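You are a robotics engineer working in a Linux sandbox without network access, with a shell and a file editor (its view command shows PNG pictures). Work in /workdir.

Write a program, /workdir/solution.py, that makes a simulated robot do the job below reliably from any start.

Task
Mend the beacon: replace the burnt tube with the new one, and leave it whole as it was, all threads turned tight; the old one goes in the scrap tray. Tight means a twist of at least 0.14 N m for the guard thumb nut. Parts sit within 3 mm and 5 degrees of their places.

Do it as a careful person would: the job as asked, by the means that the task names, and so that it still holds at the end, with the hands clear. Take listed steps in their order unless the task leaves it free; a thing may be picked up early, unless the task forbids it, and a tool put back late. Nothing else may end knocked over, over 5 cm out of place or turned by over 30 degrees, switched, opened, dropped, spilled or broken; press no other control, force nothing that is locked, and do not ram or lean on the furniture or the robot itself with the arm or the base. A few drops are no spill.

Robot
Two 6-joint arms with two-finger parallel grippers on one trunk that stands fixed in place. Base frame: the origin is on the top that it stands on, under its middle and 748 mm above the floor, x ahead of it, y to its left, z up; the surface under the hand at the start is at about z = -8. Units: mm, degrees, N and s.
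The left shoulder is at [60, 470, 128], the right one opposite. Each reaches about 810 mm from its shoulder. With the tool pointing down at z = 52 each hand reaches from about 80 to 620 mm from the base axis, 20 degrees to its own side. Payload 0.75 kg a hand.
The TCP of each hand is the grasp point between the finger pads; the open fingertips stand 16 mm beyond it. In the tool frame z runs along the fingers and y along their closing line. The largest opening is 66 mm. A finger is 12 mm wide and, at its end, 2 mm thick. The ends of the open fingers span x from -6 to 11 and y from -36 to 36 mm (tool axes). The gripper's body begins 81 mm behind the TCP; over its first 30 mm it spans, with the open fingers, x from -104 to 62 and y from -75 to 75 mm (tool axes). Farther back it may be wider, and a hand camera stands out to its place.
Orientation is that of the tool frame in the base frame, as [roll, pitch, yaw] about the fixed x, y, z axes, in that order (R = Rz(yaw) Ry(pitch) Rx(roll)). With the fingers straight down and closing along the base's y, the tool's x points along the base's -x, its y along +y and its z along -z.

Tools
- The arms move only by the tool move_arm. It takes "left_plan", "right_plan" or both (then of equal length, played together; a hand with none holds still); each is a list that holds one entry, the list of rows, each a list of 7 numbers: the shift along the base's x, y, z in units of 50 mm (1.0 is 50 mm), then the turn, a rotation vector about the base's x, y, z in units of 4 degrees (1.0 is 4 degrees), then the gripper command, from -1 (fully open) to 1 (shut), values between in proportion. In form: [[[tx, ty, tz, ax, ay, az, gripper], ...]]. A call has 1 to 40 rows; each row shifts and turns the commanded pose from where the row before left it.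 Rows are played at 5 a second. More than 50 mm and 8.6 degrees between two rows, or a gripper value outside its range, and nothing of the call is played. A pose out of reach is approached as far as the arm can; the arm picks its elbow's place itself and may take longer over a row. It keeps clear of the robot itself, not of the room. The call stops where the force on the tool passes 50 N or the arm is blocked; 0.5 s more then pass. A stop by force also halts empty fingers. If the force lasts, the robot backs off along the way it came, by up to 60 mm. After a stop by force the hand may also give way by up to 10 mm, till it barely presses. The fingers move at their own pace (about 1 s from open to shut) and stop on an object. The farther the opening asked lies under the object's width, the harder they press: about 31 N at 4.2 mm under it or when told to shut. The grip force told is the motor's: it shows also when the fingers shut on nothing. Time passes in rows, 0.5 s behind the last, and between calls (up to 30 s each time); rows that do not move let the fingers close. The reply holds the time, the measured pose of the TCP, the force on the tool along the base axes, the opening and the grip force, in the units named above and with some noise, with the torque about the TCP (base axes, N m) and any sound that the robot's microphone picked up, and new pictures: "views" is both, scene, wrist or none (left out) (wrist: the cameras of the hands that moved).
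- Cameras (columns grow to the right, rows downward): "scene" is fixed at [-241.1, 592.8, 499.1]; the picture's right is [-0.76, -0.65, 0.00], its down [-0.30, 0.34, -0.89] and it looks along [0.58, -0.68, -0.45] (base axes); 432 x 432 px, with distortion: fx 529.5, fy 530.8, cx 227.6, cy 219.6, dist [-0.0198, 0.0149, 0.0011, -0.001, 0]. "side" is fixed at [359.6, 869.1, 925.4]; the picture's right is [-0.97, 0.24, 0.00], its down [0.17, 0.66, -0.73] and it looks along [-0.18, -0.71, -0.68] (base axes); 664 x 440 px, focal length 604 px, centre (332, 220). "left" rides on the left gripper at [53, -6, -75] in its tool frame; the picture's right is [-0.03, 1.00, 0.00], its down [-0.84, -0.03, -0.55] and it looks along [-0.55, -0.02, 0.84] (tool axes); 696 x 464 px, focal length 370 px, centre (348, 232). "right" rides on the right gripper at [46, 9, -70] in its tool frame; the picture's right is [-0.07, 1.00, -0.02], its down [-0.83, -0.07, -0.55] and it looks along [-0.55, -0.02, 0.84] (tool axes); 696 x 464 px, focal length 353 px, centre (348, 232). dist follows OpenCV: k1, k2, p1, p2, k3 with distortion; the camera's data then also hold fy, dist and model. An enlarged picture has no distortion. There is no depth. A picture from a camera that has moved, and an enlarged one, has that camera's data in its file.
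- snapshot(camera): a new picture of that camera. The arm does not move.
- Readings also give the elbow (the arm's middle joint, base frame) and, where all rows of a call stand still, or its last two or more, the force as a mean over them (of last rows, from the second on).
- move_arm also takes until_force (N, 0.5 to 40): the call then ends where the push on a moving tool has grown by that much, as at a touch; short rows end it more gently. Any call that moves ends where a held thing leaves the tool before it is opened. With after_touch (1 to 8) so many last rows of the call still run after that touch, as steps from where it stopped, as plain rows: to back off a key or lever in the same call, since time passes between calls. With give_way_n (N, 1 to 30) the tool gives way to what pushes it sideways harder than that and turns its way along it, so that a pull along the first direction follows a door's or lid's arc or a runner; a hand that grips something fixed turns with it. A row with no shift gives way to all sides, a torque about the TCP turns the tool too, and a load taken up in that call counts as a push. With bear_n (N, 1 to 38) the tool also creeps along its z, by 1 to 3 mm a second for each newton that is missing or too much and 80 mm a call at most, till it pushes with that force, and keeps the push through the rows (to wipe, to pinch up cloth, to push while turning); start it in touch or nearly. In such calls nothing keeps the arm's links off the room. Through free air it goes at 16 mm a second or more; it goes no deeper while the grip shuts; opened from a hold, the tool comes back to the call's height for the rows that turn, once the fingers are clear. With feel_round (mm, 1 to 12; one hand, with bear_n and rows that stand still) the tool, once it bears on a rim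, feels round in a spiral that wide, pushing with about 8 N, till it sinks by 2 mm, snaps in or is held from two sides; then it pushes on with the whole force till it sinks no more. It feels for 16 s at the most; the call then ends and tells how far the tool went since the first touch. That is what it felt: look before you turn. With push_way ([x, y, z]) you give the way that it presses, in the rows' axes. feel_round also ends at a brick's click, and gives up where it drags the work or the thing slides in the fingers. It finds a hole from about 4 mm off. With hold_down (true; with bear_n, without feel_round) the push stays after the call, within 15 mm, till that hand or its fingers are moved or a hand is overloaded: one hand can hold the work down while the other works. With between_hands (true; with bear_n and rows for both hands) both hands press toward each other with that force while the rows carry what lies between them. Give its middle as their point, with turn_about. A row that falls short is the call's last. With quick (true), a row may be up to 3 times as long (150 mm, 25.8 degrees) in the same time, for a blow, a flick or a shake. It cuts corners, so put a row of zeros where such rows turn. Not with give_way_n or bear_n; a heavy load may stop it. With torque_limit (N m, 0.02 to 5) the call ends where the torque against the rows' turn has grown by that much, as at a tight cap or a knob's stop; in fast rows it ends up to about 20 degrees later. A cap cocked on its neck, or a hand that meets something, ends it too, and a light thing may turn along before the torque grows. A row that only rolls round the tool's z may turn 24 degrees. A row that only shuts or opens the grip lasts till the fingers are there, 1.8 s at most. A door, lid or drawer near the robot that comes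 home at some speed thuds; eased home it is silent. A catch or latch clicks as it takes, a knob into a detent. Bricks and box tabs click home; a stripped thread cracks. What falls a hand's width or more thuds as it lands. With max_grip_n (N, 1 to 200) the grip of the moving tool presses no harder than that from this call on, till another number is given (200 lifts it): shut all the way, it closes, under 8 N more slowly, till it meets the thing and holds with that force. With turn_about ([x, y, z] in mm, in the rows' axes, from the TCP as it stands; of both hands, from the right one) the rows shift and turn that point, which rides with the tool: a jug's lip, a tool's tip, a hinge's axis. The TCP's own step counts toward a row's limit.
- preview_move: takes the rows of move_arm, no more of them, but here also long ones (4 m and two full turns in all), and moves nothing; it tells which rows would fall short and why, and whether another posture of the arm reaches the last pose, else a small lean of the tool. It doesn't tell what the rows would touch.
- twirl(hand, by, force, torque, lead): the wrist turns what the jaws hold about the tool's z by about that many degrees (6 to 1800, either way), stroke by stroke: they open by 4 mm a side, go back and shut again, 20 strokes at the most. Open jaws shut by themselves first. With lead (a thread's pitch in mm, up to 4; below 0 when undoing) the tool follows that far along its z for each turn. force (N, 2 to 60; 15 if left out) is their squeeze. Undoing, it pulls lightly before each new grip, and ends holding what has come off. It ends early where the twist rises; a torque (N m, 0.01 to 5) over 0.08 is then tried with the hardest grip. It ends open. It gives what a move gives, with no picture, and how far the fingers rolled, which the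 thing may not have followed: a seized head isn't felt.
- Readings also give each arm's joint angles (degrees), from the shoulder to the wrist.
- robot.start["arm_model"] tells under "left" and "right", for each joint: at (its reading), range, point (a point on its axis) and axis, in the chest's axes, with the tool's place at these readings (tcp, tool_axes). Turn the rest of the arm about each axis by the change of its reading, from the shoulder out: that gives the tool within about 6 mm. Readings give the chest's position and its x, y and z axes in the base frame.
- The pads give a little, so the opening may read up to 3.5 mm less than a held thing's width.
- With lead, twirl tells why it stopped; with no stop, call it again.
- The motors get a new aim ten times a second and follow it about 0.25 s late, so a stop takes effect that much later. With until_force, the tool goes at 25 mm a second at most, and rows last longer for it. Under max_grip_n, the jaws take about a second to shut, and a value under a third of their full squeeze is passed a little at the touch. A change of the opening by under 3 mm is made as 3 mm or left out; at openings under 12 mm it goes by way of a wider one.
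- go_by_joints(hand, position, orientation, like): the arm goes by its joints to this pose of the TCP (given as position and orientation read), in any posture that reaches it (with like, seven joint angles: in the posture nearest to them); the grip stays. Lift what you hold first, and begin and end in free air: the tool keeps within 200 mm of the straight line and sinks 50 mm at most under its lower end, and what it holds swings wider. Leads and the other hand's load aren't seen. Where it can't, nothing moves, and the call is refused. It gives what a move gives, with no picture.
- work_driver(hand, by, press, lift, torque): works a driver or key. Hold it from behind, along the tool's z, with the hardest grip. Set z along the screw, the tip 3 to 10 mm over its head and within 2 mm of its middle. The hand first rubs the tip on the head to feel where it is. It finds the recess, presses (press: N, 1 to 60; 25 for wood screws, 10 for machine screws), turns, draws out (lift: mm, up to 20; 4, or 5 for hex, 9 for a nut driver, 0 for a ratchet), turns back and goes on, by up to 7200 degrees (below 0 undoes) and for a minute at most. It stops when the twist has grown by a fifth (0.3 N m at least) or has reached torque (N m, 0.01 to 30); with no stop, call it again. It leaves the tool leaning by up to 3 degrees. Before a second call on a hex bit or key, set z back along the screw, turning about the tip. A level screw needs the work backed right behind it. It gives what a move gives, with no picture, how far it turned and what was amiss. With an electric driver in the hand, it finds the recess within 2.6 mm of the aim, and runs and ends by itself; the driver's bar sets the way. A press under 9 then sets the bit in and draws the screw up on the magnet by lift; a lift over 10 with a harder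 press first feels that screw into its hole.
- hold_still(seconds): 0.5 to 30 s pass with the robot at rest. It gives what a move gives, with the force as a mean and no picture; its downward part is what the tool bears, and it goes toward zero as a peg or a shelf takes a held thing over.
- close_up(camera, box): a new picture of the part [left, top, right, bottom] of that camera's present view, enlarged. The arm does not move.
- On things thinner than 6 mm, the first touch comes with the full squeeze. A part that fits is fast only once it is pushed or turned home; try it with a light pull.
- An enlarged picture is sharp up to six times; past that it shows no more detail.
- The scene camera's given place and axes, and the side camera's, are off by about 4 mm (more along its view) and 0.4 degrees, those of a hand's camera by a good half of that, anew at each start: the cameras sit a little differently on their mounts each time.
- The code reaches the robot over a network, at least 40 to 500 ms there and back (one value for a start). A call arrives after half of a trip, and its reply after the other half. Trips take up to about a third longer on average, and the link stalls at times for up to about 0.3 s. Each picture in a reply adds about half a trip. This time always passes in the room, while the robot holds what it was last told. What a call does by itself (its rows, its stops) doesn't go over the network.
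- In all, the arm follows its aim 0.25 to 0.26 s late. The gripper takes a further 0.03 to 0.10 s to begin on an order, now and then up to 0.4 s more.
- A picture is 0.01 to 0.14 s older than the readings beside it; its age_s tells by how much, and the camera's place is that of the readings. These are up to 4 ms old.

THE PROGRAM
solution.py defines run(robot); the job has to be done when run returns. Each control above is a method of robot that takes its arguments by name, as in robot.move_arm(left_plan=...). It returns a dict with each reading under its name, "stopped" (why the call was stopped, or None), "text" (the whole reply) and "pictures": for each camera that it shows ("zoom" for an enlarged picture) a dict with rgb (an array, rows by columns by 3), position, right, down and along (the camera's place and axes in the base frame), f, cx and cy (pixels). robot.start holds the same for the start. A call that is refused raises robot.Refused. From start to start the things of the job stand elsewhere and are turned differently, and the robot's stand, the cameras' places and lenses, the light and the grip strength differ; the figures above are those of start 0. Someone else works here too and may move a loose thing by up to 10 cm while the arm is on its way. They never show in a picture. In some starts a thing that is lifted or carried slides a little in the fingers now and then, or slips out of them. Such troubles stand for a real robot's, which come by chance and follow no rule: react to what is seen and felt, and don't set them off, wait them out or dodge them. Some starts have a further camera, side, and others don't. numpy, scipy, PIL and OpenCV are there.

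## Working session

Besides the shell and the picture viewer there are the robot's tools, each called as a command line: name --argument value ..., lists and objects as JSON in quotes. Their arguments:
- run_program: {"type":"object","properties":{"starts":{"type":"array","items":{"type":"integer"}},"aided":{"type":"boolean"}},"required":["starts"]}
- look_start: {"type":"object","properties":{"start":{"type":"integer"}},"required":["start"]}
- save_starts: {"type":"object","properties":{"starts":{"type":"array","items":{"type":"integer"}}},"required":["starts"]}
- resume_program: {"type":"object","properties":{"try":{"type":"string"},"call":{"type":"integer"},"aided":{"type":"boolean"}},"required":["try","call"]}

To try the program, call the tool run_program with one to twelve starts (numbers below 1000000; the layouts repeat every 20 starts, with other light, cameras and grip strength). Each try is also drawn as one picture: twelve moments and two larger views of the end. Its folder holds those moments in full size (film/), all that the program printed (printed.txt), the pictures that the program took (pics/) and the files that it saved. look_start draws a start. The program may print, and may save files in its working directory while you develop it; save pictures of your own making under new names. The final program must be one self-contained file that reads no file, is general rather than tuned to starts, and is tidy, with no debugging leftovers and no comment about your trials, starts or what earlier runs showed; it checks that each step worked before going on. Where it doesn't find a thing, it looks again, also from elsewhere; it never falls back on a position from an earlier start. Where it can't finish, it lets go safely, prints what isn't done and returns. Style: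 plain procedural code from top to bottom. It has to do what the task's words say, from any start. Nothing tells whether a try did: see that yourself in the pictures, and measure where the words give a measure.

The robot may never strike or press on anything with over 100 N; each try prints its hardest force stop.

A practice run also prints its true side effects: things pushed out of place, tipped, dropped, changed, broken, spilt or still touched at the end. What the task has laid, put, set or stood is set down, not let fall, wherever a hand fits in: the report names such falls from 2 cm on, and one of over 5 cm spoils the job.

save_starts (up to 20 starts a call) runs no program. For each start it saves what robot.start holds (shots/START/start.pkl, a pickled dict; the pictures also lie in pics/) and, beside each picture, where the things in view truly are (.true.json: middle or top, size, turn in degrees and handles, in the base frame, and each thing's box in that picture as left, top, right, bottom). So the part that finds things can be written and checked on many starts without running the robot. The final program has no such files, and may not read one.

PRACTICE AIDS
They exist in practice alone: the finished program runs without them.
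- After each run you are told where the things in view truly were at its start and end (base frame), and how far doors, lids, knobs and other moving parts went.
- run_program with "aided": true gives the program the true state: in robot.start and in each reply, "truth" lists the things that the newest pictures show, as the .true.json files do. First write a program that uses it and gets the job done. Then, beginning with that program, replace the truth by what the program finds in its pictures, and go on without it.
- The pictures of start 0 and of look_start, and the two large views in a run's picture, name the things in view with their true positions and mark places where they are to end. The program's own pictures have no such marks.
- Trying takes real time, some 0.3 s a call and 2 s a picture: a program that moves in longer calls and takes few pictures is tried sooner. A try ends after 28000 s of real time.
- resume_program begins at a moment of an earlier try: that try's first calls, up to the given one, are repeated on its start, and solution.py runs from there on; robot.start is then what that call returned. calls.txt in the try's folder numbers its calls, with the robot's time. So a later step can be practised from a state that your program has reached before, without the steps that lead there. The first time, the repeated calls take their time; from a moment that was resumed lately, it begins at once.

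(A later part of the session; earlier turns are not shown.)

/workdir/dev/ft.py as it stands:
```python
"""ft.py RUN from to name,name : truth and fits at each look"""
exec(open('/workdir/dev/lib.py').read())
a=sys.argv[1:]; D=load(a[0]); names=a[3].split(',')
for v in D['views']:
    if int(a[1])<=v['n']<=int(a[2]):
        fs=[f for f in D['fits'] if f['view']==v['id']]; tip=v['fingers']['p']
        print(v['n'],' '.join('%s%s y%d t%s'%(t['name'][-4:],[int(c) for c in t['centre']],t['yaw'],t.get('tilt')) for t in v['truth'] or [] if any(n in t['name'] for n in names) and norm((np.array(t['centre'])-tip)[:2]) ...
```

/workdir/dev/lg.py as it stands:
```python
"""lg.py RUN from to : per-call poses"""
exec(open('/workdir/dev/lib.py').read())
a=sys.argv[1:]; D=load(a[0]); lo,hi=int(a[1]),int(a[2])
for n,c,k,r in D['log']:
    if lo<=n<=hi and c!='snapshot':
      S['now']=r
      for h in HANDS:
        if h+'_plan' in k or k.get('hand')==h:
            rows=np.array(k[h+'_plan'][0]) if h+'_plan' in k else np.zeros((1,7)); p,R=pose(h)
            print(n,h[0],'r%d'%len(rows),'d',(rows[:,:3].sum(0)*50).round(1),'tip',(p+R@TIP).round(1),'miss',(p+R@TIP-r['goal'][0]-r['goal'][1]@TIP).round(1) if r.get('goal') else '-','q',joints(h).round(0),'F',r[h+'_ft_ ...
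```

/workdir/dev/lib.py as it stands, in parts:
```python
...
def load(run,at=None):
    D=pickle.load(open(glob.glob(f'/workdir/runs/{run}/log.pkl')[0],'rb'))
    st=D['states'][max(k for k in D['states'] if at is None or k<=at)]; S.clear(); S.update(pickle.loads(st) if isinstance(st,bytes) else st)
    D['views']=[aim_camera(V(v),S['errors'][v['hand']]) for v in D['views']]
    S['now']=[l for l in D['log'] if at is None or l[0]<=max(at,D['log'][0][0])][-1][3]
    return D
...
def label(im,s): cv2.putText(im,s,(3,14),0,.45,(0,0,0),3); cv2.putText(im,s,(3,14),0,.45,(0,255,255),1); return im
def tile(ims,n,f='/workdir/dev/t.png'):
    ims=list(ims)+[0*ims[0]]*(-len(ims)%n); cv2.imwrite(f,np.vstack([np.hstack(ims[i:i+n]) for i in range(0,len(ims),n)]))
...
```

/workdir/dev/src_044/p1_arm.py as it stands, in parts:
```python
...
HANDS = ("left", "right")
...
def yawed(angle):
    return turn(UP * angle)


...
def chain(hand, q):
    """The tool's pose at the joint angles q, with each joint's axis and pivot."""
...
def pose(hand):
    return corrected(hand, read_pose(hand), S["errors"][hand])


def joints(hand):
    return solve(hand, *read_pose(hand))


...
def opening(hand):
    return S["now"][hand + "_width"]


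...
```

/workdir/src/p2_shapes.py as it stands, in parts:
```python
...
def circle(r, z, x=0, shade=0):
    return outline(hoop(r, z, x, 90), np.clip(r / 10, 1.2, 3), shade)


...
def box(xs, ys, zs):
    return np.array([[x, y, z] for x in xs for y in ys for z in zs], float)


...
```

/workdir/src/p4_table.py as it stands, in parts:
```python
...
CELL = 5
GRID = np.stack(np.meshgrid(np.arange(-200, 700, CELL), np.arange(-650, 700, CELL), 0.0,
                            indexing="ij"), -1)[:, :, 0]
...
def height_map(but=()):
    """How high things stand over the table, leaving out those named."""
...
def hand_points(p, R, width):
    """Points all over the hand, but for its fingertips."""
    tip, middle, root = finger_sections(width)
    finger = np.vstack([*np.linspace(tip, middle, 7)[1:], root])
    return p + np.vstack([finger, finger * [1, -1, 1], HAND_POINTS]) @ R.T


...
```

run_program --starts '[46,52,59,41,42,43,45,47,48,54,55,56]' --aided true

```text
start 46: the program ran to its end; ended at 1332 s after 672 calls; force stops 0; side effects: none; picture: runs/045_start46/film.png
truly, at the start (base frame, mm): beacon base middle [175.0, 117.0, 25.0], turned -92.0 degrees; new tube middle [341.0, 325.0, 12.0], turned 133.0 degrees; amber dome middle [174.0, 115.0, 69.0], turned -92.0 degrees; wire guard middle [175.0, 117.0, 82.0], turned -92.0 degrees; guard thumb nut middle [177.0, 177.0, 46.0], turned -92.0 degrees; guard thumb nut middle [172.0, 57.0, 47.0], turned 20.0 degrees; scrap top [215.0, -211.0, 0.0], turned 97.0 degrees; alarm clock middle [464.0, -557.0, 73.0], turned -57.0 degrees; spare tube holder middle [335.0, 176.0, 6.0], turned -125.0 degrees; leaflet middle [453.0, -165.0, 128.0], turned -101.0 degrees; scrap tray middle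 [215.0, -211.0, 14.0], turned 97.0 degrees; fuse bin middle [519.0, 437.0, 54.0], turned -85.0 degrees
truly, at the end (base frame, mm): beacon base middle [183.0, 118.0, 25.0], turned -99.0 degrees; new tube middle [375.0, 291.0, 28.0], turned -147.0 degrees; reflector ring middle [183.0, 118.0, 42.0], turned -98.0 degrees; clear inner lens middle [159.0, 319.0, 20.0], turned -128.0 degrees; amber dome middle [279.0, 280.0, 34.0], turned -98.0 degrees; wire guard middle [337.0, 52.0, 43.0], turned -129.0 degrees; guard thumb nut middle [81.0, 129.0, 3.0], turned 128.0 degrees; guard thumb nut middle [158.0, -21.0, 3.0], turned -51.0 degrees; burnt tube middle [183.0, 118.0, 51.0], turned -99.0 degrees; scrap top [215.0, -211.0, 0.0], turned 97.0 degrees; leaflet middle [453.0, -165.0, 128.0], turned -101.0 degrees; scrap tray middle [215.0, -211.0, 14.0], turned 97.0 degrees; fuse bin middle [519.0, 437.0, 54.0], turned -85.0 degrees; spare tube holder middle [335.0, 176.0, 6.0], turned -125.0 degrees; alarm clock middle [464.0, -557.0, 73.0], turned -57.0 degrees
DROP second nut 2; DROP lens 0; Stopped: the lens could not be stood up. Not done: take off the lens; take off the ring; put the burnt tube in the tray; put on the new tube; put on the ring; put on the lens; put on the dome; put on the guard; turn the first nut tight; turn the second nut tight

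start 52: the program ran to its end; ended at 2635 s after 1994 calls; force stops 0; side effects: none; picture: runs/045_start52/film.png
truly, at the start (base frame, mm): beacon base middle [226.0, 201.0, 22.0], turned -91.0 degrees; new tube middle [235.0, 478.0, 9.0], turned 44.0 degrees; amber dome middle [226.0, 201.0, 64.0], turned -91.0 degrees; wire guard middle [226.0, 201.0, 78.0], turned -91.0 degrees; guard thumb nut middle [228.0, 260.0, 42.0], turned -91.0 degrees; guard thumb nut middle [225.0, 143.0, 44.0], turned -55.0 degrees; scrap top [193.0, 9.0, -2.0], turned -158.0 degrees; spare tube holder middle [290.0, 399.0, 32.0], turned -138.0 degrees; fuse bin middle [440.0, 617.0, 54.0], turned -95.0 degrees; alarm clock middle [649.0, -322.0, 75.0], turned -82.0 degrees; leaflet middle [513.0, 115.0, 123.0], turned -77.0 degrees
truly, at the end (base frame, mm): 
DROP lens 0; Stopped: the lens could not be put in its seat. Not done: put on the lens; put on the dome; put on the guard; turn the first nut tight; turn the second nut tight

start 59: the program ran to its end; ended at 2559 s after 1328 calls; force stops 0; side effects: beacon burnt was dropped, not set down; picture: runs/045_start59/film.png
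truly, at the start (base frame, mm): beacon base middle [207.0, 67.0, 26.0], turned -116.0 degrees; new tube middle [318.0, 388.0, 13.0], turned -136.0 degrees; amber dome middle [207.0, 67.0, 69.0], turned -116.0 degrees; wire guard middle [207.0, 67.0, 82.0], turned -116.0 degrees; guard thumb nut middle [232.0, 120.0, 46.0], turned -116.0 degrees; guard thumb nut middle [181.0, 14.0, 47.0], turned -98.0 degrees; scrap top [204.0, -252.0, 2.0], turned -109.0 degrees; spare tube holder middle [317.0, 250.0, 36.0], turned -168.0 degrees; leaflet middle [433.0, -11.0, 129.0], turned -104.0 degrees; scrap tray middle [204.0, -252.0, 15.0], turned -109.0 degrees; fuse bin middle [556.0, 496.0, 58.0], turned -109.0 degrees; alarm clock middle [333.0, -520.0, 80.0], turned -174.0 degrees
truly, at the end (base frame, mm): beacon base middle [196.0, 76.0, 26.0], turned -121.0 degrees; new tube middle [196.0, 76.0, 51.0], turned -121.0 degrees; amber dome middle [197.0, 76.0, 69.0], turned -174.0 degrees; wire guard middle [197.0, 76.0, 82.0], turned -121.0 degrees; guard thumb nut middle [226.0, 126.0, 46.0], turned -171.0 degrees; guard thumb nut middle [166.0, 26.0, 46.0], turned -165.0 degrees; burnt tube middle [324.0, -451.0, 14.0], turned -150.0 degrees; scrap top [207.0, -255.0, 2.0], turned -111.0 degrees; spare tube holder middle [317.0, 250.0, 36.0], turned -168.0 degrees; alarm clock middle [333.0, -520.0, 80.0], turned -173.0 degrees; scrap tray middle [207.0, -255.0, 15.0], turned -111.0 degrees; fuse bin middle [556.0, 496.0, 58.0], turned -109.0 degrees; leaflet middle [433.0, -11.0, 129.0], turned -104.0 degrees
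DROP dome 1; DROP ring 1; DROP burnt tube 1; DROP ring 0;

start 41: the program ran to its end; ended at 1146 s after 771 calls; force stops 0; side effects: none; picture: runs/045_start41/film.png
truly, at the start (base frame, mm): beacon base middle [228.0, -30.0, 27.0], turned -59.0 degrees; new tube middle [275.0, 99.0, 14.0], turned -37.0 degrees; amber dome middle [228.0, -30.0, 69.0], turned -59.0 degrees; wire guard middle [228.0, -30.0, 82.0], turned -59.0 degrees; guard thumb nut middle [199.0, 20.0, 46.0], turned -59.0 degrees; guard thumb nut middle [258.0, -80.0, 46.0], turned -59.0 degrees; scrap top [277.0, -273.0, 3.0], turned -95.0 degrees; leaflet middle [478.0, 108.0, 141.0], turned -92.0 degrees; scrap tray middle [277.0, -273.0, 16.0], turned -95.0 degrees; spare tube holder middle [266.0, 338.0, 9.0], turned -55.0 degrees; alarm clock middle [495.0, -515.0, 72.0], turned -116.0 degrees
truly, at the end (base frame, mm): beacon base middle [234.0, -38.0, 27.0], turned -58.0 degrees; new tube middle [234.0, -38.0, 52.0], turned -58.0 degrees; reflector ring middle [7.0, -81.0, 6.0], turned -89.0 degrees; clear inner lens middle [413.0, -218.0, 28.0], turned -59.0 degrees; amber dome middle [323.0, -144.0, 35.0], turned -58.0 degrees; wire guard middle [116.0, 69.0, 44.0], turned -118.0 degrees; guard thumb nut middle [187.0, -155.0, 6.0], turned 99.0 degrees; guard thumb nut middle [159.0, -112.0, 6.0], turned 21.0 degrees; burnt tube middle [256.0, -272.0, 18.0], turned 119.0 degrees; scrap top [277.0, -273.0, 3.0], turned -95.0 degrees; scrap tray middle [277.0, -273.0, 16.0], turned -95.0 degrees; spare tube holder middle [266.0, 338.0, 9.0], turned -55.0 degrees; fuse bin middle [444.0, 512.0, 64.0], turned -108.0 degrees; alarm clock middle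 [495.0, -515.0, 72.0], turned -116.0 degrees; leaflet middle [478.0, 108.0, 141.0], turned -92.0 degrees
Stopped: the ring could not be put in its seat. Not done: put on the ring; put on the lens; put on the dome; put on the guard; turn the first nut tight; turn the second nut tight

start 42: the program ran to its end; ended at 1485 s after 1102 calls; force stops 1, the hardest at 60 N; side effects: none; picture: runs/045_start42/film.png
truly, at the start (base frame, mm): beacon base middle [157.0, 206.0, 25.0], turned -96.0 degrees; new tube middle [434.0, 434.0, 13.0], turned -146.0 degrees; amber dome middle [157.0, 206.0, 67.0], turned -96.0 degrees; wire guard middle [157.0, 206.0, 80.0], turned -96.0 degrees; guard thumb nut middle [163.0, 263.0, 46.0], turned 36.0 degrees; guard thumb nut middle [152.0, 148.0, 46.0], turned 144.0 degrees; scrap top [406.0, -192.0, 2.0], turned -71.0 degrees; spare tube holder middle [334.0, 418.0, 7.0], turned -121.0 degrees; alarm clock middle [652.0, -440.0, 75.0], turned -127.0 degrees; scrap tray middle [406.0, -192.0, 17.0], turned -71.0 degrees; fuse bin middle [490.0, 631.0, 65.0], turned -90.0 degrees; leaflet middle [521.0, 130.0, 134.0], turned -86.0 degrees
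truly, at the end (base frame, mm): beacon base middle [154.0, 249.0, 25.0], turned -96.0 degrees; new tube middle [153.0, 249.0, 50.0], turned -96.0 degrees; amber dome middle [155.0, 251.0, 67.0], turned -98.0 degrees; wire guard middle [154.0, 248.0, 80.0], turned -96.0 degrees; guard thumb nut middle [71.0, 116.0, 5.0], turned -177.0 degrees; guard thumb nut middle [214.0, -111.0, 7.0], turned 78.0 degrees; burnt tube middle [404.0, -176.0, 29.0], turned 91.0 degrees; scrap top [406.0, -192.0, 2.0], turned -71.0 degrees; spare tube holder middle [334.0, 418.0, 7.0], turned -121.0 degrees; scrap tray middle [406.0, -192.0, 17.0], turned -71.0 degrees; leaflet middle [521.0, 130.0, 134.0], turned -86.0 degrees; fuse bin middle [490.0, 631.0, 65.0], turned -90.0 degrees; alarm clock middle [652.0, -440.0, 75.0], turned -127.0 degrees
DROP ring 1; DROP ring 2; DROP lens 0; DROP first nut 1; Stopped: an arm met something on its way. Not done: turn the first nut tight; turn the second nut tight

start 43: the program ran to its end; ended at 1038 s after 643 calls; force stops 0; side effects: none; picture: runs/045_start43/film.png
truly, at the start (base frame, mm): beacon base middle [241.0, 7.0, 22.0], turned -76.0 degrees; new tube middle [167.0, 283.0, 9.0], turned -135.0 degrees; amber dome middle [241.0, 7.0, 66.0], turned -76.0 degrees; wire guard middle [241.0, 7.0, 79.0], turned -76.0 degrees; guard thumb nut middle [226.0, 65.0, 44.0], turned 96.0 degrees; guard thumb nut middle [255.0, -51.0, 44.0], turned -10.0 degrees; scrap top [284.0, -259.0, -2.0], turned -95.0 degrees; leaflet middle [469.0, 81.0, 121.0], turned -99.0 degrees; scrap tray middle [284.0, -259.0, 13.0], turned -95.0 degrees; spare tube holder middle [304.0, 351.0, 33.0], turned -93.0 degrees
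truly, at the end (base frame, mm): beacon base middle [240.0, 6.0, 22.0], turned -77.0 degrees; new tube middle [99.0, 148.0, 25.0], turned 10.0 degrees; reflector ring middle [240.0, 6.0, 39.0], turned -77.0 degrees; clear inner lens middle [240.0, 7.0, 59.0], turned -77.0 degrees; amber dome middle [85.0, -40.0, 23.0], turned -37.0 degrees; wire guard middle [339.0, 236.0, 40.0], turned -55.0 degrees; guard thumb nut middle [203.0, 129.0, 1.0], turned -169.0 degrees; guard thumb nut middle [205.0, -126.0, 1.0], turned 135.0 degrees; burnt tube middle [240.0, 6.0, 48.0], turned -77.0 degrees; scrap top [284.0, -259.0, -2.0], turned -95.0 degrees; spare tube holder middle [304.0, 351.0, 33.0], turned -93.0 degrees; scrap tray middle [284.0, -259.0, 13.0], turned -95.0 degrees; alarm clock middle [431.0, -556.0, 73.0], turned -159.0 degrees; fuse bin middle [537.0, 514.0, 54.0], turned -95.0 degrees; leaflet middle [469.0, 81.0, 121.0], turned -99.0 degrees
DROP second nut 2; DROP guard 0; DROP dome 0; Stopped: the dome could not be stood up. Not done: take off the dome; take off the lens; take off the ring; put the burnt tube in the tray; put on the new tube; put on the ring; put on the lens; put on the dome; put on the guard; turn the first nut tight; turn the second nut tight

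start 45: the program ran to its end; ended at 837 s after 402 calls; force stops 0; side effects: none; picture: runs/045_start45/film.png
truly, at the start (base frame, mm): beacon base middle [249.0, 62.0, 20.0], turned -127.0 degrees; new tube middle [419.0, 137.0, 8.0], turned -33.0 degrees; amber dome middle [249.0, 62.0, 64.0], turned -127.0 degrees; wire guard middle [249.0, 62.0, 77.0], turned -127.0 degrees; guard thumb nut middle [286.0, 109.0, 42.0], turned 128.0 degrees; guard thumb nut middle [213.0, 15.0, 42.0], turned 9.0 degrees; scrap top [362.0, -290.0, -4.0], turned -95.0 degrees; spare tube holder middle [392.0, 253.0, 2.0], turned -88.0 degrees; scrap tray middle [362.0, -290.0, 10.0], turned -95.0 degrees; leaflet middle [577.0, 49.0, 117.0], turned -87.0 degrees; fuse bin middle [573.0, 527.0, 60.0], turned -80.0 degrees
truly, at the end (base frame, mm): beacon base middle [245.0, 65.0, 20.0], turned -131.0 degrees; new tube middle [291.0, 247.0, 23.0], turned 92.0 degrees; amber dome middle [245.0, 64.0, 64.0], turned -131.0 degrees; wire guard middle [60.0, -109.0, 38.0], turned -75.0 degrees; guard thumb nut middle [186.0, 158.0, -1.0], turned 29.0 degrees; guard thumb nut middle [139.0, 97.0, -1.0], turned -110.0 degrees; scrap top [362.0, -290.0, -4.0], turned -95.0 degrees; scrap tray middle [362.0, -290.0, 10.0], turned -95.0 degrees; spare tube holder middle [392.0, 253.0, 2.0], turned -88.0 degrees; fuse bin middle [573.0, 527.0, 60.0], turned -80.0 degrees
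DROP guard 2; Stopped: the guard was not found. Not done: take off the guard; take off the dome; take off the lens; take off the ring; put the burnt tube in the tray; put on the new tube; put on the ring; put on the lens; put on the dome; put on the guard; turn the first nut tight; turn the second nut tight

start 47: the program ran to its end; ended at 939 s after 497 calls; force stops 1, the hardest at 50 N; side effects: none; picture: runs/045_start47/film.png
truly, at the start (base frame, mm): beacon base middle [150.0, 5.0, 24.0], turned -89.0 degrees; new tube middle [198.0, 324.0, 11.0], turned -166.0 degrees; amber dome middle [150.0, 5.0, 66.0], turned -89.0 degrees; wire guard middle [150.0, 5.0, 80.0], turned -89.0 degrees; guard thumb nut middle [149.0, 64.0, 44.0], turned -89.0 degrees; guard thumb nut middle [150.0, -53.0, 44.0], turned 51.0 degrees; scrap top [259.0, -253.0, 0.0], turned -105.0 degrees; leaflet middle [471.0, 151.0, 135.0], turned -96.0 degrees; scrap tray middle [259.0, -253.0, 13.0], turned -105.0 degrees; spare tube holder middle [312.0, 406.0, 34.0], turned 140.0 degrees; alarm clock middle [483.0, -538.0, 67.0], turned -127.0 degrees
truly, at the end (base frame, mm): beacon base middle [150.0, 3.0, 24.0], turned -97.0 degrees; new tube middle [281.0, 170.0, 26.0], turned -149.0 degrees; amber dome middle [151.0, 3.0, 66.0], turned -97.0 degrees; wire guard middle [341.0, 274.0, 26.0], turned -99.0 degrees; guard thumb nut middle [177.0, 127.0, 3.0], turned -2.0 degrees; guard thumb nut middle [89.0, -112.0, 3.0], turned 112.0 degrees; scrap top [259.0, -253.0, 0.0], turned -105.0 degrees; spare tube holder middle [312.0, 406.0, 34.0], turned 140.0 degrees; scrap tray middle [259.0, -253.0, 13.0], turned -105.0 degrees; alarm clock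 middle [483.0, -538.0, 67.0], turned -127.0 degrees; fuse bin middle [477.0, 582.0, 63.0], turned -102.0 degrees; leaflet middle [528.0, 137.0, 135.0], turned -94.0 degrees
DROP second nut 1; DROP guard 0; Stopped: an arm met something on its way. Not done: take off the guard; take off the dome; take off the lens; take off the ring; put the burnt tube in the tray; put on the new tube; put on the ring; put on the lens; put on the dome; put on the guard; turn the first nut tight; turn the second nut tight

start 48: the program ran to its end; ended at 1209 s after 772 calls; force stops 0; side effects: none; picture: runs/045_start48/film.png
truly, at the start (base frame, mm): beacon base middle [245.0, 81.0, 18.0], turned -133.0 degrees; new tube middle [259.0, 221.0, 6.0], turned 60.0 degrees; amber dome middle [245.0, 81.0, 60.0], turned -133.0 degrees; wire guard middle [245.0, 81.0, 73.0], turned -133.0 degrees; guard thumb nut middle [285.0, 123.0, 38.0], turned -133.0 degrees; guard thumb nut middle [205.0, 39.0, 39.0], turned 12.0 degrees; scrap top [359.0, -205.0, -5.0], turned -88.0 degrees; scrap tray middle [359.0, -205.0, 10.0], turned -88.0 degrees; leaflet middle [550.0, 124.0, 128.0], turned -94.0 degrees; spare tube holder middle [374.0, 439.0, 0.0], turned -133.0 degrees; alarm clock middle [633.0, -385.0, 71.0], turned -93.0 degrees
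truly, at the end (base frame, mm): beacon base middle [245.0, 80.0, 18.0], turned -142.0 degrees; new tube middle [18.0, 99.0, 6.0], turned 137.0 degrees; reflector ring middle [162.0, 129.0, -2.0], turned -141.0 degrees; clear inner lens middle [102.0, 56.0, 20.0], turned -83.0 degrees; amber dome middle [370.0, 11.0, 27.0], turned -142.0 degrees; wire guard middle [224.0, 296.0, 36.0], turned -143.0 degrees; guard thumb nut middle [206.0, 175.0, -3.0], turned 177.0 degrees; guard thumb nut middle [312.0, 190.0, -3.0], turned -147.0 degrees; burnt tube middle [354.0, -215.0, 10.0], turned -89.0 degrees; scrap top [359.0, -205.0, -5.0], turned -88.0 degrees; spare tube holder middle [374.0, 439.0, 0.0], turned -133.0 degrees; scrap tray middle [359.0, -205.0, 10.0], turned -88.0 degrees; leaflet middle [550.0, 124.0, 128.0], turned -94.0 degrees; fuse bin middle [534.0, 586.0, 49.0], turned -48.0 degrees; alarm clock middle [633.0, -385.0, 71.0], turned -93.0 degrees
DROP second nut 2; DROP new tube 0; Stopped: the new tube could not be stood up. Not done: put on the new tube; put on the ring; put on the lens; put on the dome; put on the guard; turn the first nut tight; turn the second nut tight

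start 54: the program ran to its end; ended at 918 s after 495 calls; force stops 0; side effects: none; picture: runs/045_start54/film.png
truly, at the start (base frame, mm): beacon base middle [299.0, 182.0, 24.0], turned -95.0 degrees; new tube middle [369.0, -46.0, 11.0], turned -76.0 degrees; amber dome middle [299.0, 183.0, 69.0], turned -95.0 degrees; wire guard middle [299.0, 182.0, 83.0], turned -95.0 degrees; guard thumb nut middle [305.0, 244.0, 47.0], turned 128.0 degrees; guard thumb nut middle [293.0, 121.0, 45.0], turned -95.0 degrees; scrap top [305.0, -173.0, -2.0], turned -64.0 degrees; scrap tray middle [305.0, -173.0, 11.0], turned -64.0 degrees; leaflet middle [576.0, -124.0, 125.0], turned -103.0 degrees; spare tube holder middle [478.0, 242.0, 5.0], turned -123.0 degrees
truly, at the end (base frame, mm): beacon base middle [305.0, 171.0, 24.0], turned -101.0 degrees; new tube middle [129.0, 104.0, 27.0], turned -8.0 degrees; amber dome middle [304.0, 172.0, 69.0], turned -101.0 degrees; wire guard middle [410.0, 78.0, 42.0], turned -119.0 degrees; guard thumb nut middle [208.0, 189.0, 2.0], turned -67.0 degrees; guard thumb nut middle [196.0, 129.0, 2.0], turned 53.0 degrees; scrap top [305.0, -173.0, -2.0], turned -64.0 degrees; scrap tray middle [305.0, -173.0, 11.0], turned -64.0 degrees; spare tube holder middle [478.0, 242.0, 5.0], turned -123.0 degrees; fuse bin middle [613.0, 464.0, 56.0], turned -91.0 degrees; leaflet middle [577.0, -125.0, 125.0], turned -103.0 degrees
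DROP second nut 0; DROP guard 1; Stopped: the guard was not found. Not done: take off the guard; take off the dome; take off the lens; take off the ring; put the burnt tube in the tray; put on the new tube; put on the ring; put on the lens; put on the dome; put on the guard; turn the first nut tight; turn the second nut tight

start 55: the program ran to its end; ended at 625 s after 355 calls; force stops 2, the hardest at 61 N; side effects: beacon guard is still touched; picture: runs/045_start55/film.png
truly, at the start (base frame, mm): beacon base middle [161.0, 46.0, 24.0], turned -65.0 degrees; new tube middle [28.0, 234.0, 11.0], turned -118.0 degrees; amber dome middle [160.0, 47.0, 68.0], turned -64.0 degrees; wire guard middle [160.0, 47.0, 81.0], turned -65.0 degrees; guard thumb nut middle [135.0, 100.0, 46.0], turned -108.0 degrees; guard thumb nut middle [186.0, -8.0, 45.0], turned 107.0 degrees; scrap top [186.0, -234.0, 0.0], turned -89.0 degrees; leaflet middle [380.0, -4.0, 131.0], turned -91.0 degrees; spare tube holder middle [267.0, 336.0, 35.0], turned -23.0 degrees; scrap tray middle [186.0, -234.0, 15.0], turned -89.0 degrees; alarm clock middle [384.0, -496.0, 77.0], turned -122.0 degrees; fuse bin middle [402.0, 544.0, 62.0], turned -93.0 degrees
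truly, at the end (base frame, mm): beacon base middle [162.0, 46.0, 24.0], turned -68.0 degrees; new tube middle [375.0, 291.0, 27.0], turned 34.0 degrees; amber dome middle [161.0, 47.0, 68.0], turned -67.0 degrees; wire guard middle [457.0, 322.0, 171.0], turned -70.0 degrees; guard thumb nut middle [230.0, 147.0, 3.0], turned 45.0 degrees; guard thumb nut middle [111.0, -82.0, 3.0], turned -151.0 degrees; scrap top [186.0, -234.0, 0.0], turned -89.0 degrees; spare tube holder middle [267.0, 336.0, 35.0], turned -23.0 degrees; fuse bin middle [402.0, 544.0, 62.0], turned -93.0 degrees; alarm clock middle [384.0, -496.0, 77.0], turned -122.0 degrees; scrap tray middle [186.0, -234.0, 15.0], turned -89.0 degrees; leaflet middle [406.0, -16.0, 131.0], turned -98.0 degrees
Stopped: an arm met something on its way. Not done: take off the guard; take off the dome; take off the lens; take off the ring; put the burnt tube in the tray; put on the new tube; put on the ring; put on the lens; put on the dome; put on the guard; turn the first nut tight; turn the second nut tight
The left hand could not be put away.

start 56: the program ran to its end; ended at 175 s after 101 calls; force stops 0; side effects: beacon tube is still touched; picture: runs/045_start56/film.png
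truly, at the start (base frame, mm): beacon base middle [218.0, 113.0, 24.0], turned -48.0 degrees; new tube middle [119.0, 244.0, 12.0], turned -87.0 degrees; amber dome middle [218.0, 113.0, 67.0], turned -48.0 degrees; wire guard middle [218.0, 113.0, 80.0], turned -48.0 degrees; guard thumb nut middle [179.0, 156.0, 45.0], turned -37.0 degrees; guard thumb nut middle [258.0, 70.0, 46.0], turned 98.0 degrees; scrap top [345.0, -169.0, 1.0], turned -81.0 degrees; leaflet middle [470.0, 123.0, 132.0], turned -76.0 degrees; scrap tray middle [345.0, -169.0, 14.0], turned -81.0 degrees; spare tube holder middle [234.0, 424.0, 6.0], turned -100.0 degrees
truly, at the end (base frame, mm): beacon base middle [218.0, 113.0, 24.0], turned -48.0 degrees; new tube middle [424.0, 408.0, 112.0], turned 70.0 degrees; amber dome middle [218.0, 113.0, 67.0], turned -48.0 degrees; wire guard middle [218.0, 113.0, 80.0], turned -48.0 degrees; guard thumb nut middle [179.0, 156.0, 45.0], turned -37.0 degrees; guard thumb nut middle [258.0, 70.0, 46.0], turned 98.0 degrees; scrap top [345.0, -169.0, 1.0], turned -81.0 degrees; spare tube holder middle [234.0, 424.0, 6.0], turned -100.0 degrees; fuse bin middle [336.0, 659.0, 63.0], turned -128.0 degrees; leaflet middle [470.0, 123.0, 132.0], turned -76.0 degrees; scrap tray middle [345.0, -169.0, 14.0], turned -81.0 degrees; alarm clock middle [629.0, -299.0, 70.0], turned -49.0 degrees
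Stopped: an arm met something on its way. Not done: stand the new tube ready; take off the first nut; take off the second nut; take off the guard; take off the dome; take off the lens; take off the ring; put the burnt tube in the tray; put on the new tube; put on the ring; put on the lens; put on the dome; put on the guard; turn the first nut tight; turn the second nut tight
The left hand could not be put away.
```

```bash
cd /workdir; tail -n 12 runs/045_start56/say.txt | cut -c1-200; python dev/lg.py 045_start56 92 101 | cut -c1-260; tail -n 6 runs/045_start55/say.txt | cut -c1-200;  python dev/lg.py 045_start55 349 355 | cut -c1-260; tail -n 14 runs/045_start41/say.txt | cut -c1-150
```

```text
[52 89s]   look_round() -> None
[52 89s] MARK stand_up(new tube)
[54 111s]   look_closely(left new tube) -> <tube [ 97.3 252.3  15.9] yaw 62.2 tilt 102.5 m 1.00>
[54 111s]   find(left new tube) -> <tube [ 97.3 252.3  15.9] yaw 62.2 tilt 102.5 m 1.00>
[68 128s]   pick_up(new tube (left right)) -> left
[85 149s]   look_closely(left new tube) -> <tube [ 76.2 193.4  17.1] yaw 125.7 tilt 105.3 m 0.77>
[85 149s]   find(left new tube) -> <tube [ 76.2 193.4  17.1] yaw 125.7 tilt 105.3 m 0.77>
[98 167s]   pick_up(new tube (left right)) -> left
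[100 174s]   !  stopped in row 21 (left hand): the arm was blocked (forearm on somethi [0.04, -0.03]
[101 175s]   !  stopped in row 3 (left hand): the arm was blocked; the commanded pose  [-0.02, 0.0]
[101 175s] MARK end
[101 175s] real 256.10015749931335 cpu 41.154768067
92 l r1 d [ -0.3   0.6 -12.2] tip [ 82.5 197.8  22.2] miss [-0.2  0.2 -0.4] q [-48.  18. 134. -64.  57. -33.] F [1.2, -1.1, 2.3] T -0.01 w 37.0 0.2  
93 l r1 d [ 0.1 -0.  -4. ] tip [ 82.6 197.2  17.6] miss [-0.1 -0.4 -0.7] q [-48.  19. 134. -64.  56. -32.] F [0.4, 0.4, 2.7] T -0.01 w 37.0 0.0  
94 l r1 d [ 1.9  0.8 -5.1] tip [ 82.5 197.7  13.5] miss [-0.2  0.1  0.8] q [-48.  20. 134. -65.  56. -31.] F [0.5, -1.1, 2.8] T -0.04 w 37.0 0.1  
95 l r1 d [ 0.1  0.1 -3.2] tip [ 82.4 197.8   9.8] miss [-0.4  0.2 -0.5] q [-48.  21. 134. -65.  56. -30.] F [0.4, -0.2, 2.4] T -0.02 w 37.0 0.1  
96 l r2 d [0. 0. 0.] tip [ 82.4 197.4   9.7] miss - q [-48.  21. 134. -65.  56. -30.] F [-0.8, -1.1, 3.6] T 0.17 w 21.3 19.0  
97 l r3 d [ 1.4 -4.4 31.2] tip [ 81.4 197.9  34.2] miss [-1.   0.5 -0.5] q [-48.  15. 134. -62.  58. -36.] F [-0.3, 1.8, -3.7] T 0.03 w 21.3 19.5  
99 l r4 d [-1.1 -0.8 86.5] tip [ 80.7 196.8 118.7] miss [-0.7 -1.1  0.6] q [-49.  -1. 128. -54.  70. -56.] F [0.7, -0.3, -4.4] T 0.03 w 21.3 19.0  
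100 l r21 d [334.5 214.5  -4.1] tip [412.7 405.3 113.7] miss [-6.3 -2.2  0.3] q [ 10.  36.  80. -37. 100. 136.] F [-2.5, 0.0, -0.7] T 0.04 w 21.3 19.7 stopped in row 21 (left hand): the arm was blocked (forearm on something outside); the commanded pose is now 
101 l r4 d [  4.3   4.4 -79.4] tip [414.9 405.4 103.9] miss [-4.1 -2.1 63.9] q [ 10.  36.  81. -37.  99. 138.] F [-1.5, 0.2, -0.7] T -0.02 w 21.3 19.3 stopped in row 3 (left hand): the arm was blocked; the commanded pose is now the measured one 
[334 598s] MARK take_off(left guard)
[339 606s]   sight_on_beacon(left guard 0) -> <guard [164.9  47.2  35.1] yaw -68.1 tilt 0.7 m 0.75>
[354 624s]   !  stopped in row 16 (left hand): the force on the tool passed its limit  [0.41, -0.03]
[355 625s]   !  stopped in row 4 (left hand): the force on the tool passed its limit a [-0.03, -0.07]
[355 625s] MARK end
[355 625s] real 648.6122295856476 cpu 46.483253845
349 l r2 d [-0.7  0.8 20. ] tip [165.1  46.5 154.1] miss [-0.1 -0.  -0.3] q [-74.  26.  70.  -4.  86. -98.] F [-0.1, -0.7, -3.3] T 0.02 w 21.6 22.8  
350 l r2 d [-0.4  1.2 20. ] tip [165.   47.2 175.2] miss [-0.   0.5  1.1] q [-74.  26.  67.  -4.  90. -98.] F [-0.7, 0.2, -3.9] T -0.07 w 21.6 22.3  
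351 l r2 d [-0.2  0.5 19. ] tip [164.2  46.4 192.5] miss [-0.8 -0.4 -1.6] q [-74.  26.  63.  -4.  93. -98.] F [0.0, -1.2, -4.0] T 0.09 w 21.6 22.7  
352 l r1 d [1.  0.5 1.1] tip [164.5  46.6 194.1] miss [-0.6 -0.2 -0.1] q [-74.  26.  63.  -4.  93. -98.] F [0.1, 0.3, -4.1] T -0.09 w 21.6 22.8  
353 l r2 d [ 0.5 -1.2 16.2] tip [164.4  47.6 219.3] miss [-0.1  1.  -0.4] q [-74.  26.  58.  -4.  98. -98.] F [-2.5, 6.8, -4.7] T 0.08 w 21.6 22.4  
354 l r16 d [318.6 305.1   0.7] tip [451.4 323.  223.8] miss [-38.  -31.7   4.2] q [-18.  24.  60.  -4. 100. -43.] F [-2.2, -0.1, 2.8] T 0.41 w 21.6 22.9 stopped in row 16 (left hand): the force on the tool passed its limit at 61 N (the readings are from after
355 l r6 d [  40.9   33.3 -133.9] tip [463.2 320.2 202.4] miss [-26.1 -34.6 106. ] q [-18.  22.  67.  -3.  89. -42.] F [-5.3, 3.2, -2.9] T -0.03 w 21.6 22.6 stopped in row 4 (left hand): the force on the tool passed its limit at 56 N (the readings are from aft
[706 1066s] MARK stand_up(ring)
[711 1072s]   look_closely(right ring) -> <ring [  8.1 -81.5  -1.3] yaw -0.0 tilt 0.0 m 0.79>
[711 1072s]   find(right ring) -> <ring [  8.1 -81.5  -1.3] yaw -0.0 tilt 0.0 m 0.79>
[711 1072s]   stand_up(ring) -> <ring [  8.1 -81.5  -1.3] yaw -0.0 tilt 0.0 m 0.79>
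[727 1091s] MARK stand_up(ring)
[732 1097s]   look_closely(right ring) -> <ring [  8.  -81.6  -1.4] yaw 0.0 tilt 0.0 m 0.77>
[732 1097s]   find(right ring) -> <ring [  8.  -81.6  -1.4] yaw 0.0 tilt 0.0 m 0.77>
[732 1097s]   stand_up(ring) -> <ring [  8.  -81.6  -1.4] yaw 0.0 tilt 0.0 m 0.77>
[748 1116s] MARK stand_up(ring)
[753 1122s]   look_closely(right ring) -> <ring [  7.9 -81.6  -1.4] yaw -0.0 tilt 0.0 m 0.74>
[753 1122s]   find(right ring) -> <ring [  7.9 -81.6  -1.4] yaw -0.0 tilt 0.0 m 0.74>
[753 1122s]   stand_up(ring) -> <ring [  7.9 -81.6  -1.4] yaw -0.0 tilt 0.0 m 0.74>
[771 1146s] MARK end
[771 1146s] real 1033.9416851997375 cpu 67.641025636
```

```bash
cd /workdir && cat > dev/hm.py <<'E'
"""hm.py RUN:CALL ... : height map with truth footprints, and the last film frame -> dev/t.png"""
exec(open('/workdir/dev/lib.py').read())
import os
def hmap(D,at,k=2):
    H=height_map(); im=cv2.applyColorMap(np.uint8(np.clip(H,0,300)/300*255),cv2.COLORMAP_TURBO); im[H==0]=235
    im=cv2.resize(im,None,fx=k,fy=k,interpolation=cv2.INTER_NEAREST); T={}
    for l in D['log']:
        if l[0]<=at:
            for t in l[3].get('truth') or []: T[t['name']]=t
    px=lambda p:((p[...,1::-1]-GRID[0,0,1::-1])/CELL*k+k/2).astype(np.int32)
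    for t in T.values():
        if 'centre' in t and any(w in t['name'] for w in('leaflet','bin','clock','holder')):
            s=np.array(t['size'])/2; c=np.array(t['centre'])+[7,0,0]+(box((-1,1),(-1,1),(0,))[[0,1,3,2]]*s)@yawed(t['yaw']).T
            cv2.polylines(im,[px(c)],True,(255,0,255),1)
    for h in HANDS:
        p,R,_,pv=chain(h,joints(h)); cv2.polylines(im,[px(np.vstack([pv[1:4],p]))],False,(0,0,0),1)
        for u in px(hand_points(*pose(h),opening(h))): cv2.circle(im,tuple(int(x) for x in u),1,(0,0,0),-1)
    return im[::-1,::-1].copy()
if __name__=='__main__':
  ims=[]
  for a in sys.argv[1:]:
    r,at=a.split(':'); D=load(r,int(at)); im=label(hmap(D,int(at)),a); ims.append(im)
    if not os.environ.get('NOFILM'):
        f=cv2.imread(sorted(glob.glob('/workdir/runs/%s/film/*'%r))[-1]); ims.append(cv2.resize(f,im.shape[1::-1]))
  tile(ims,3 if os.environ.get('NOFILM') else 2)
E
python dev/hm.py 045_start56:100 045_start55:354 045_start41:765 045_start47:492
```

```text
(no output)
```

View /workdir/dev/t.png

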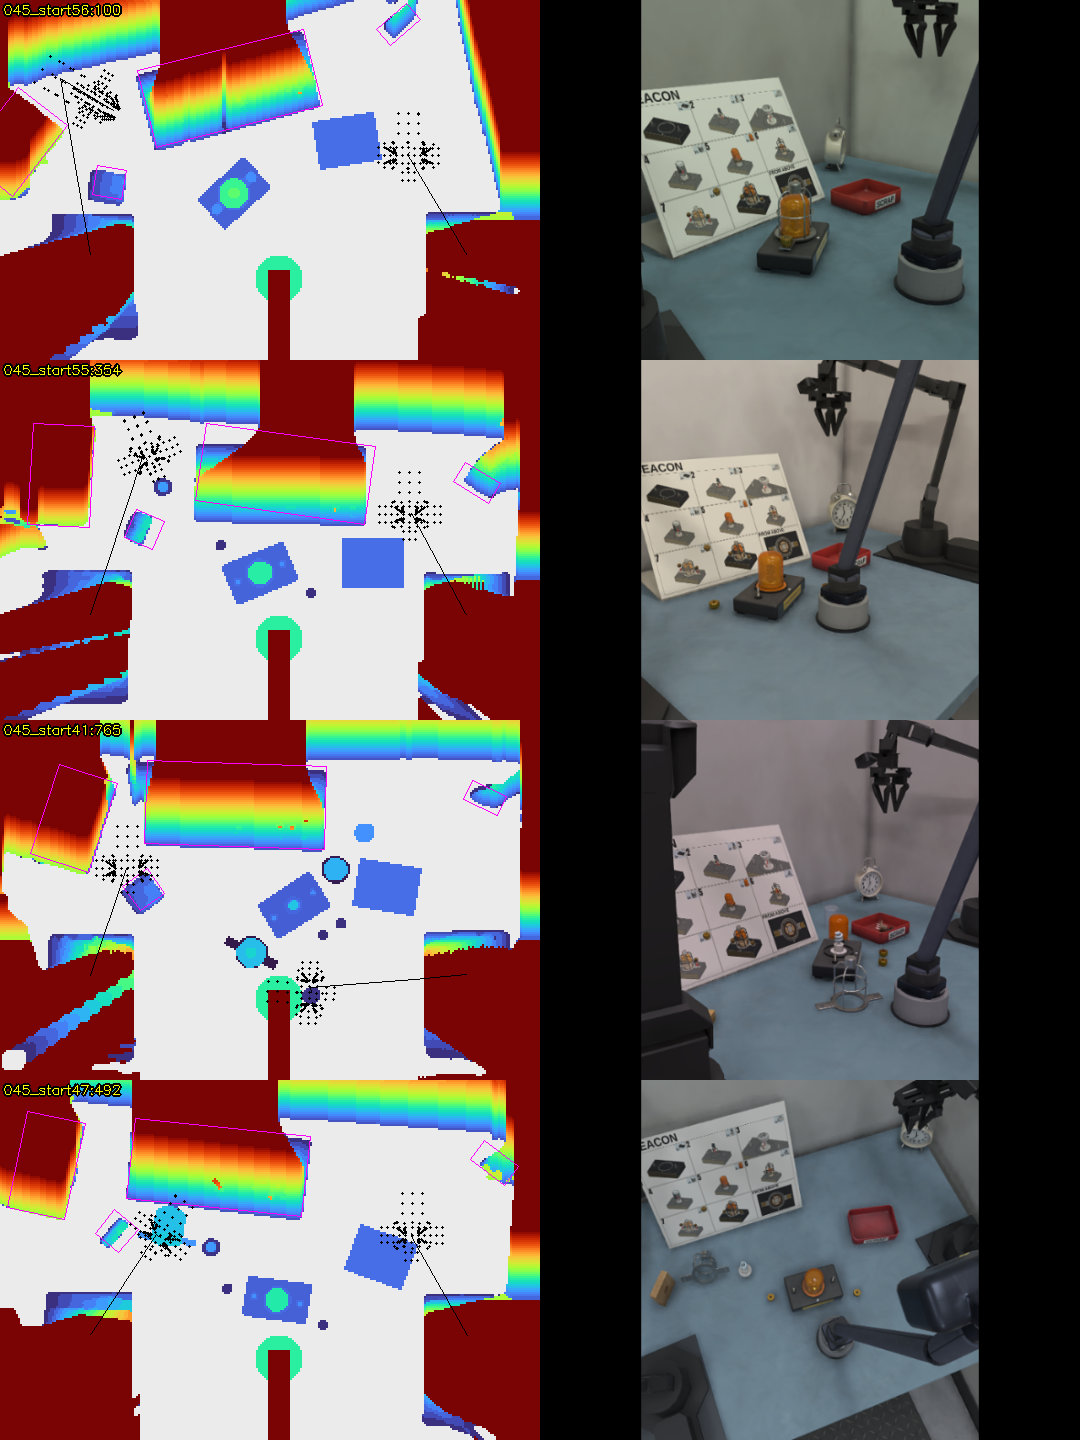

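```bash
cd /workdir && for s in 45 54 46 43 48; do echo == $s; awk '/DROP/{n=NR} {a[NR]=$0} END{for(i=n;i<=NR&&i<n+16;i++)print a[i]}' runs/045_start$s/say.txt | grep -v "  find(" | cut -c1-140; done; echo == 41; grep -n "ring" runs/045_start41/say.txt | head -8 | cut -c1-140; python dev/ft.py 045_start41 480 520 ring | tail -3 | cut -c1-200
```

```text
== 45
[353 695s] DROP guard 2 [135.29 -48.99 141.86]
[359 708s]   sight_on_beacon(left guard 0) -> None
[359 708s] MARK stand_up(guard)
[362 712s]   look_closely(left guard) -> None
[397 824s]   look_closely(left guard) -> None
[399 828s]   look_closely(left guard) -> None
[401 831s]   look_closely(left guard) -> None
[402 837s] MARK end
[402 837s] real 1203.6073958873749 cpu 347.930724008
== 54
[405 725s] DROP guard 1 [448.86 116.16 184.87]
[411 736s]   sight_on_beacon(left guard 0) -> None
[411 736s] MARK stand_up(guard)
[414 740s]   look_closely(left guard) -> <guard [459.6  48.2  44.2] yaw 133.6 tilt 113.2 m 0.81>
[430 758s]   pick_up(guard (left right)) -> None
[433 763s]   look_closely(left guard) -> <guard [460.5  39.7  44.2] yaw 146.6 tilt 111.0 m 0.76>
[447 780s]   pick_up(guard (left right)) -> left
[448 783s]   !  stopped in row 5 (left hand): the held thing left the tool; the comman [0.05, -0.02]
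[451 789s]   look_closely(left guard) -> None
[486 899s]   look_closely(left guard) -> None
[488 904s]   look_closely(left guard) -> None
[490 907s]   look_closely(left guard) -> None
[492 909s]   look_closely(left guard) -> None
[494 913s]   look_closely(left guard) -> None
== 46
[415 824s] DROP lens 0 [ 57.73 173.03 100.32]
[421 838s]   sight_on_beacon(left lens 0) -> None
[421 838s] MARK stand_up(lens)
[424 843s]   look_closely(left lens) -> None
[428 856s]   look_closely(left lens) -> None
[432 870s]   look_closely(left lens) -> None
[440 895s]   look_closely(left lens) -> None
[473 974s]   look_closely(left lens) -> None
[479 989s]   look_closely(left lens) -> <lens [133.3  66.7  19.3] yaw 82.3 tilt 88.6 m 0.82>
[496 1020s]   pick_up(lens (left right)) -> None
[502 1030s]   look_closely(left lens) -> <lens [190.9  59.2  20.1] yaw -98.7 tilt 90.4 m 0.45>
[507 1043s]   pick_up(lens (left right)) -> None
[516 1064s]   look_closely(left lens) -> <lens [192.3  58.8  20.2] yaw -99.0 tilt 89.5 m 0.82>
== 43
[444 723s] DROP dome 0 [118.39  -4.13 118.56]
[450 734s]   sight_on_beacon(left dome 0) -> None
[450 734s] MARK stand_up(dome)
[460 752s]   look_closely(left dome) -> <dome [112.4  -7.2  25.3] yaw -40.3 tilt 93.4 m 0.61>
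[477 780s]   pick_up(dome (left right)) -> None
[481 788s]   look_closely(right dome) -> <dome [109.5 -11.   23.7] yaw -40.6 tilt 94.7 m 0.91>
[495 807s]   pick_up(dome (left right)) -> None
[499 816s]   look_closely(right dome) -> <dome [109.6 -11.4  24. ] yaw -40.6 tilt 95.1 m 0.94>
[513 835s]   pick_up(dome (left right)) -> None
[517 843s]   look_closely(right dome) -> <dome [109.3 -11.1  23.3] yaw -40.2 tilt 94.4 m 0.93>
[531 862s]   pick_up(dome (left right)) -> None
[535 870s]   look_closely(right dome) -> <dome [109.3 -11.1  22.8] yaw -40.3 tilt 94.0 m 0.93>
== 48
[562 942s] DROP new tube 0 [ 95.41 151.3  100.43]
[568 956s]   sight_on_beacon(left tube 0) -> None
[568 956s] MARK stand_up(new tube)
[571 960s]   look_closely(left new tube) -> None
[575 979s]   look_closely(left new tube) -> <tube [ 31.9 107.2   7.7] yaw -59.4 tilt 102.8 m 0.95>
[591 997s]   pick_up(new tube (left right)) -> None
[595 1002s]   look_closely(left new tube) -> <tube [ 32.  107.2   7.6] yaw -59.5 tilt 102.8 m 0.98>
[611 1020s]   pick_up(new tube (left right)) -> None
[615 1025s]   look_closely(left new tube) -> <tube [ 31.9 107.1   7.6] yaw -59.3 tilt 103.1 m 0.99>
[631 1043s]   pick_up(new tube (left right)) -> None
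[635 1048s]   look_closely(left new tube) -> <tube [ 31.7 107.1   7.5] yaw -59.3 tilt 103.0 m 0.98>
[651 1066s]   pick_up(new tube (left right)) -> None
== 41
40:[469 776s] MARK take_off(right ring)
41:[475 784s]   sight_on_beacon(right ring 0) -> <ring [234.5 -39.   34.7] yaw -57.6 tilt 0.4 m 0.78>
42:[503 812s]   take_off(right ring) -> None
61:[637 978s] MARK put_on(right ring)
62:[641 983s] MARK stand_up(ring)
63:[644 988s]   look_closely(right ring) -> None
64:[648 998s]   look_closely(right ring) -> <ring [  7.9 -81.8  -1. ] yaw -0.0 tilt 0.1 m 0.77>
65:[648 998s]   find(right ring) -> <ring [  7.9 -81.8  -1. ] yaw -0.0 tilt 0.1 m 0.77>
503 ring[98, -96, 6] y-89 t0 | ring[99.2, -96.1, -1.5] y-87.8 t0.1 m0.84
509  | base[236.2, -39.6, 31.3] y-57.6 t0.0 m0.87
512  | base[235.7, -40.2, 30.8] y-57.6 t0.0 m0.86
```

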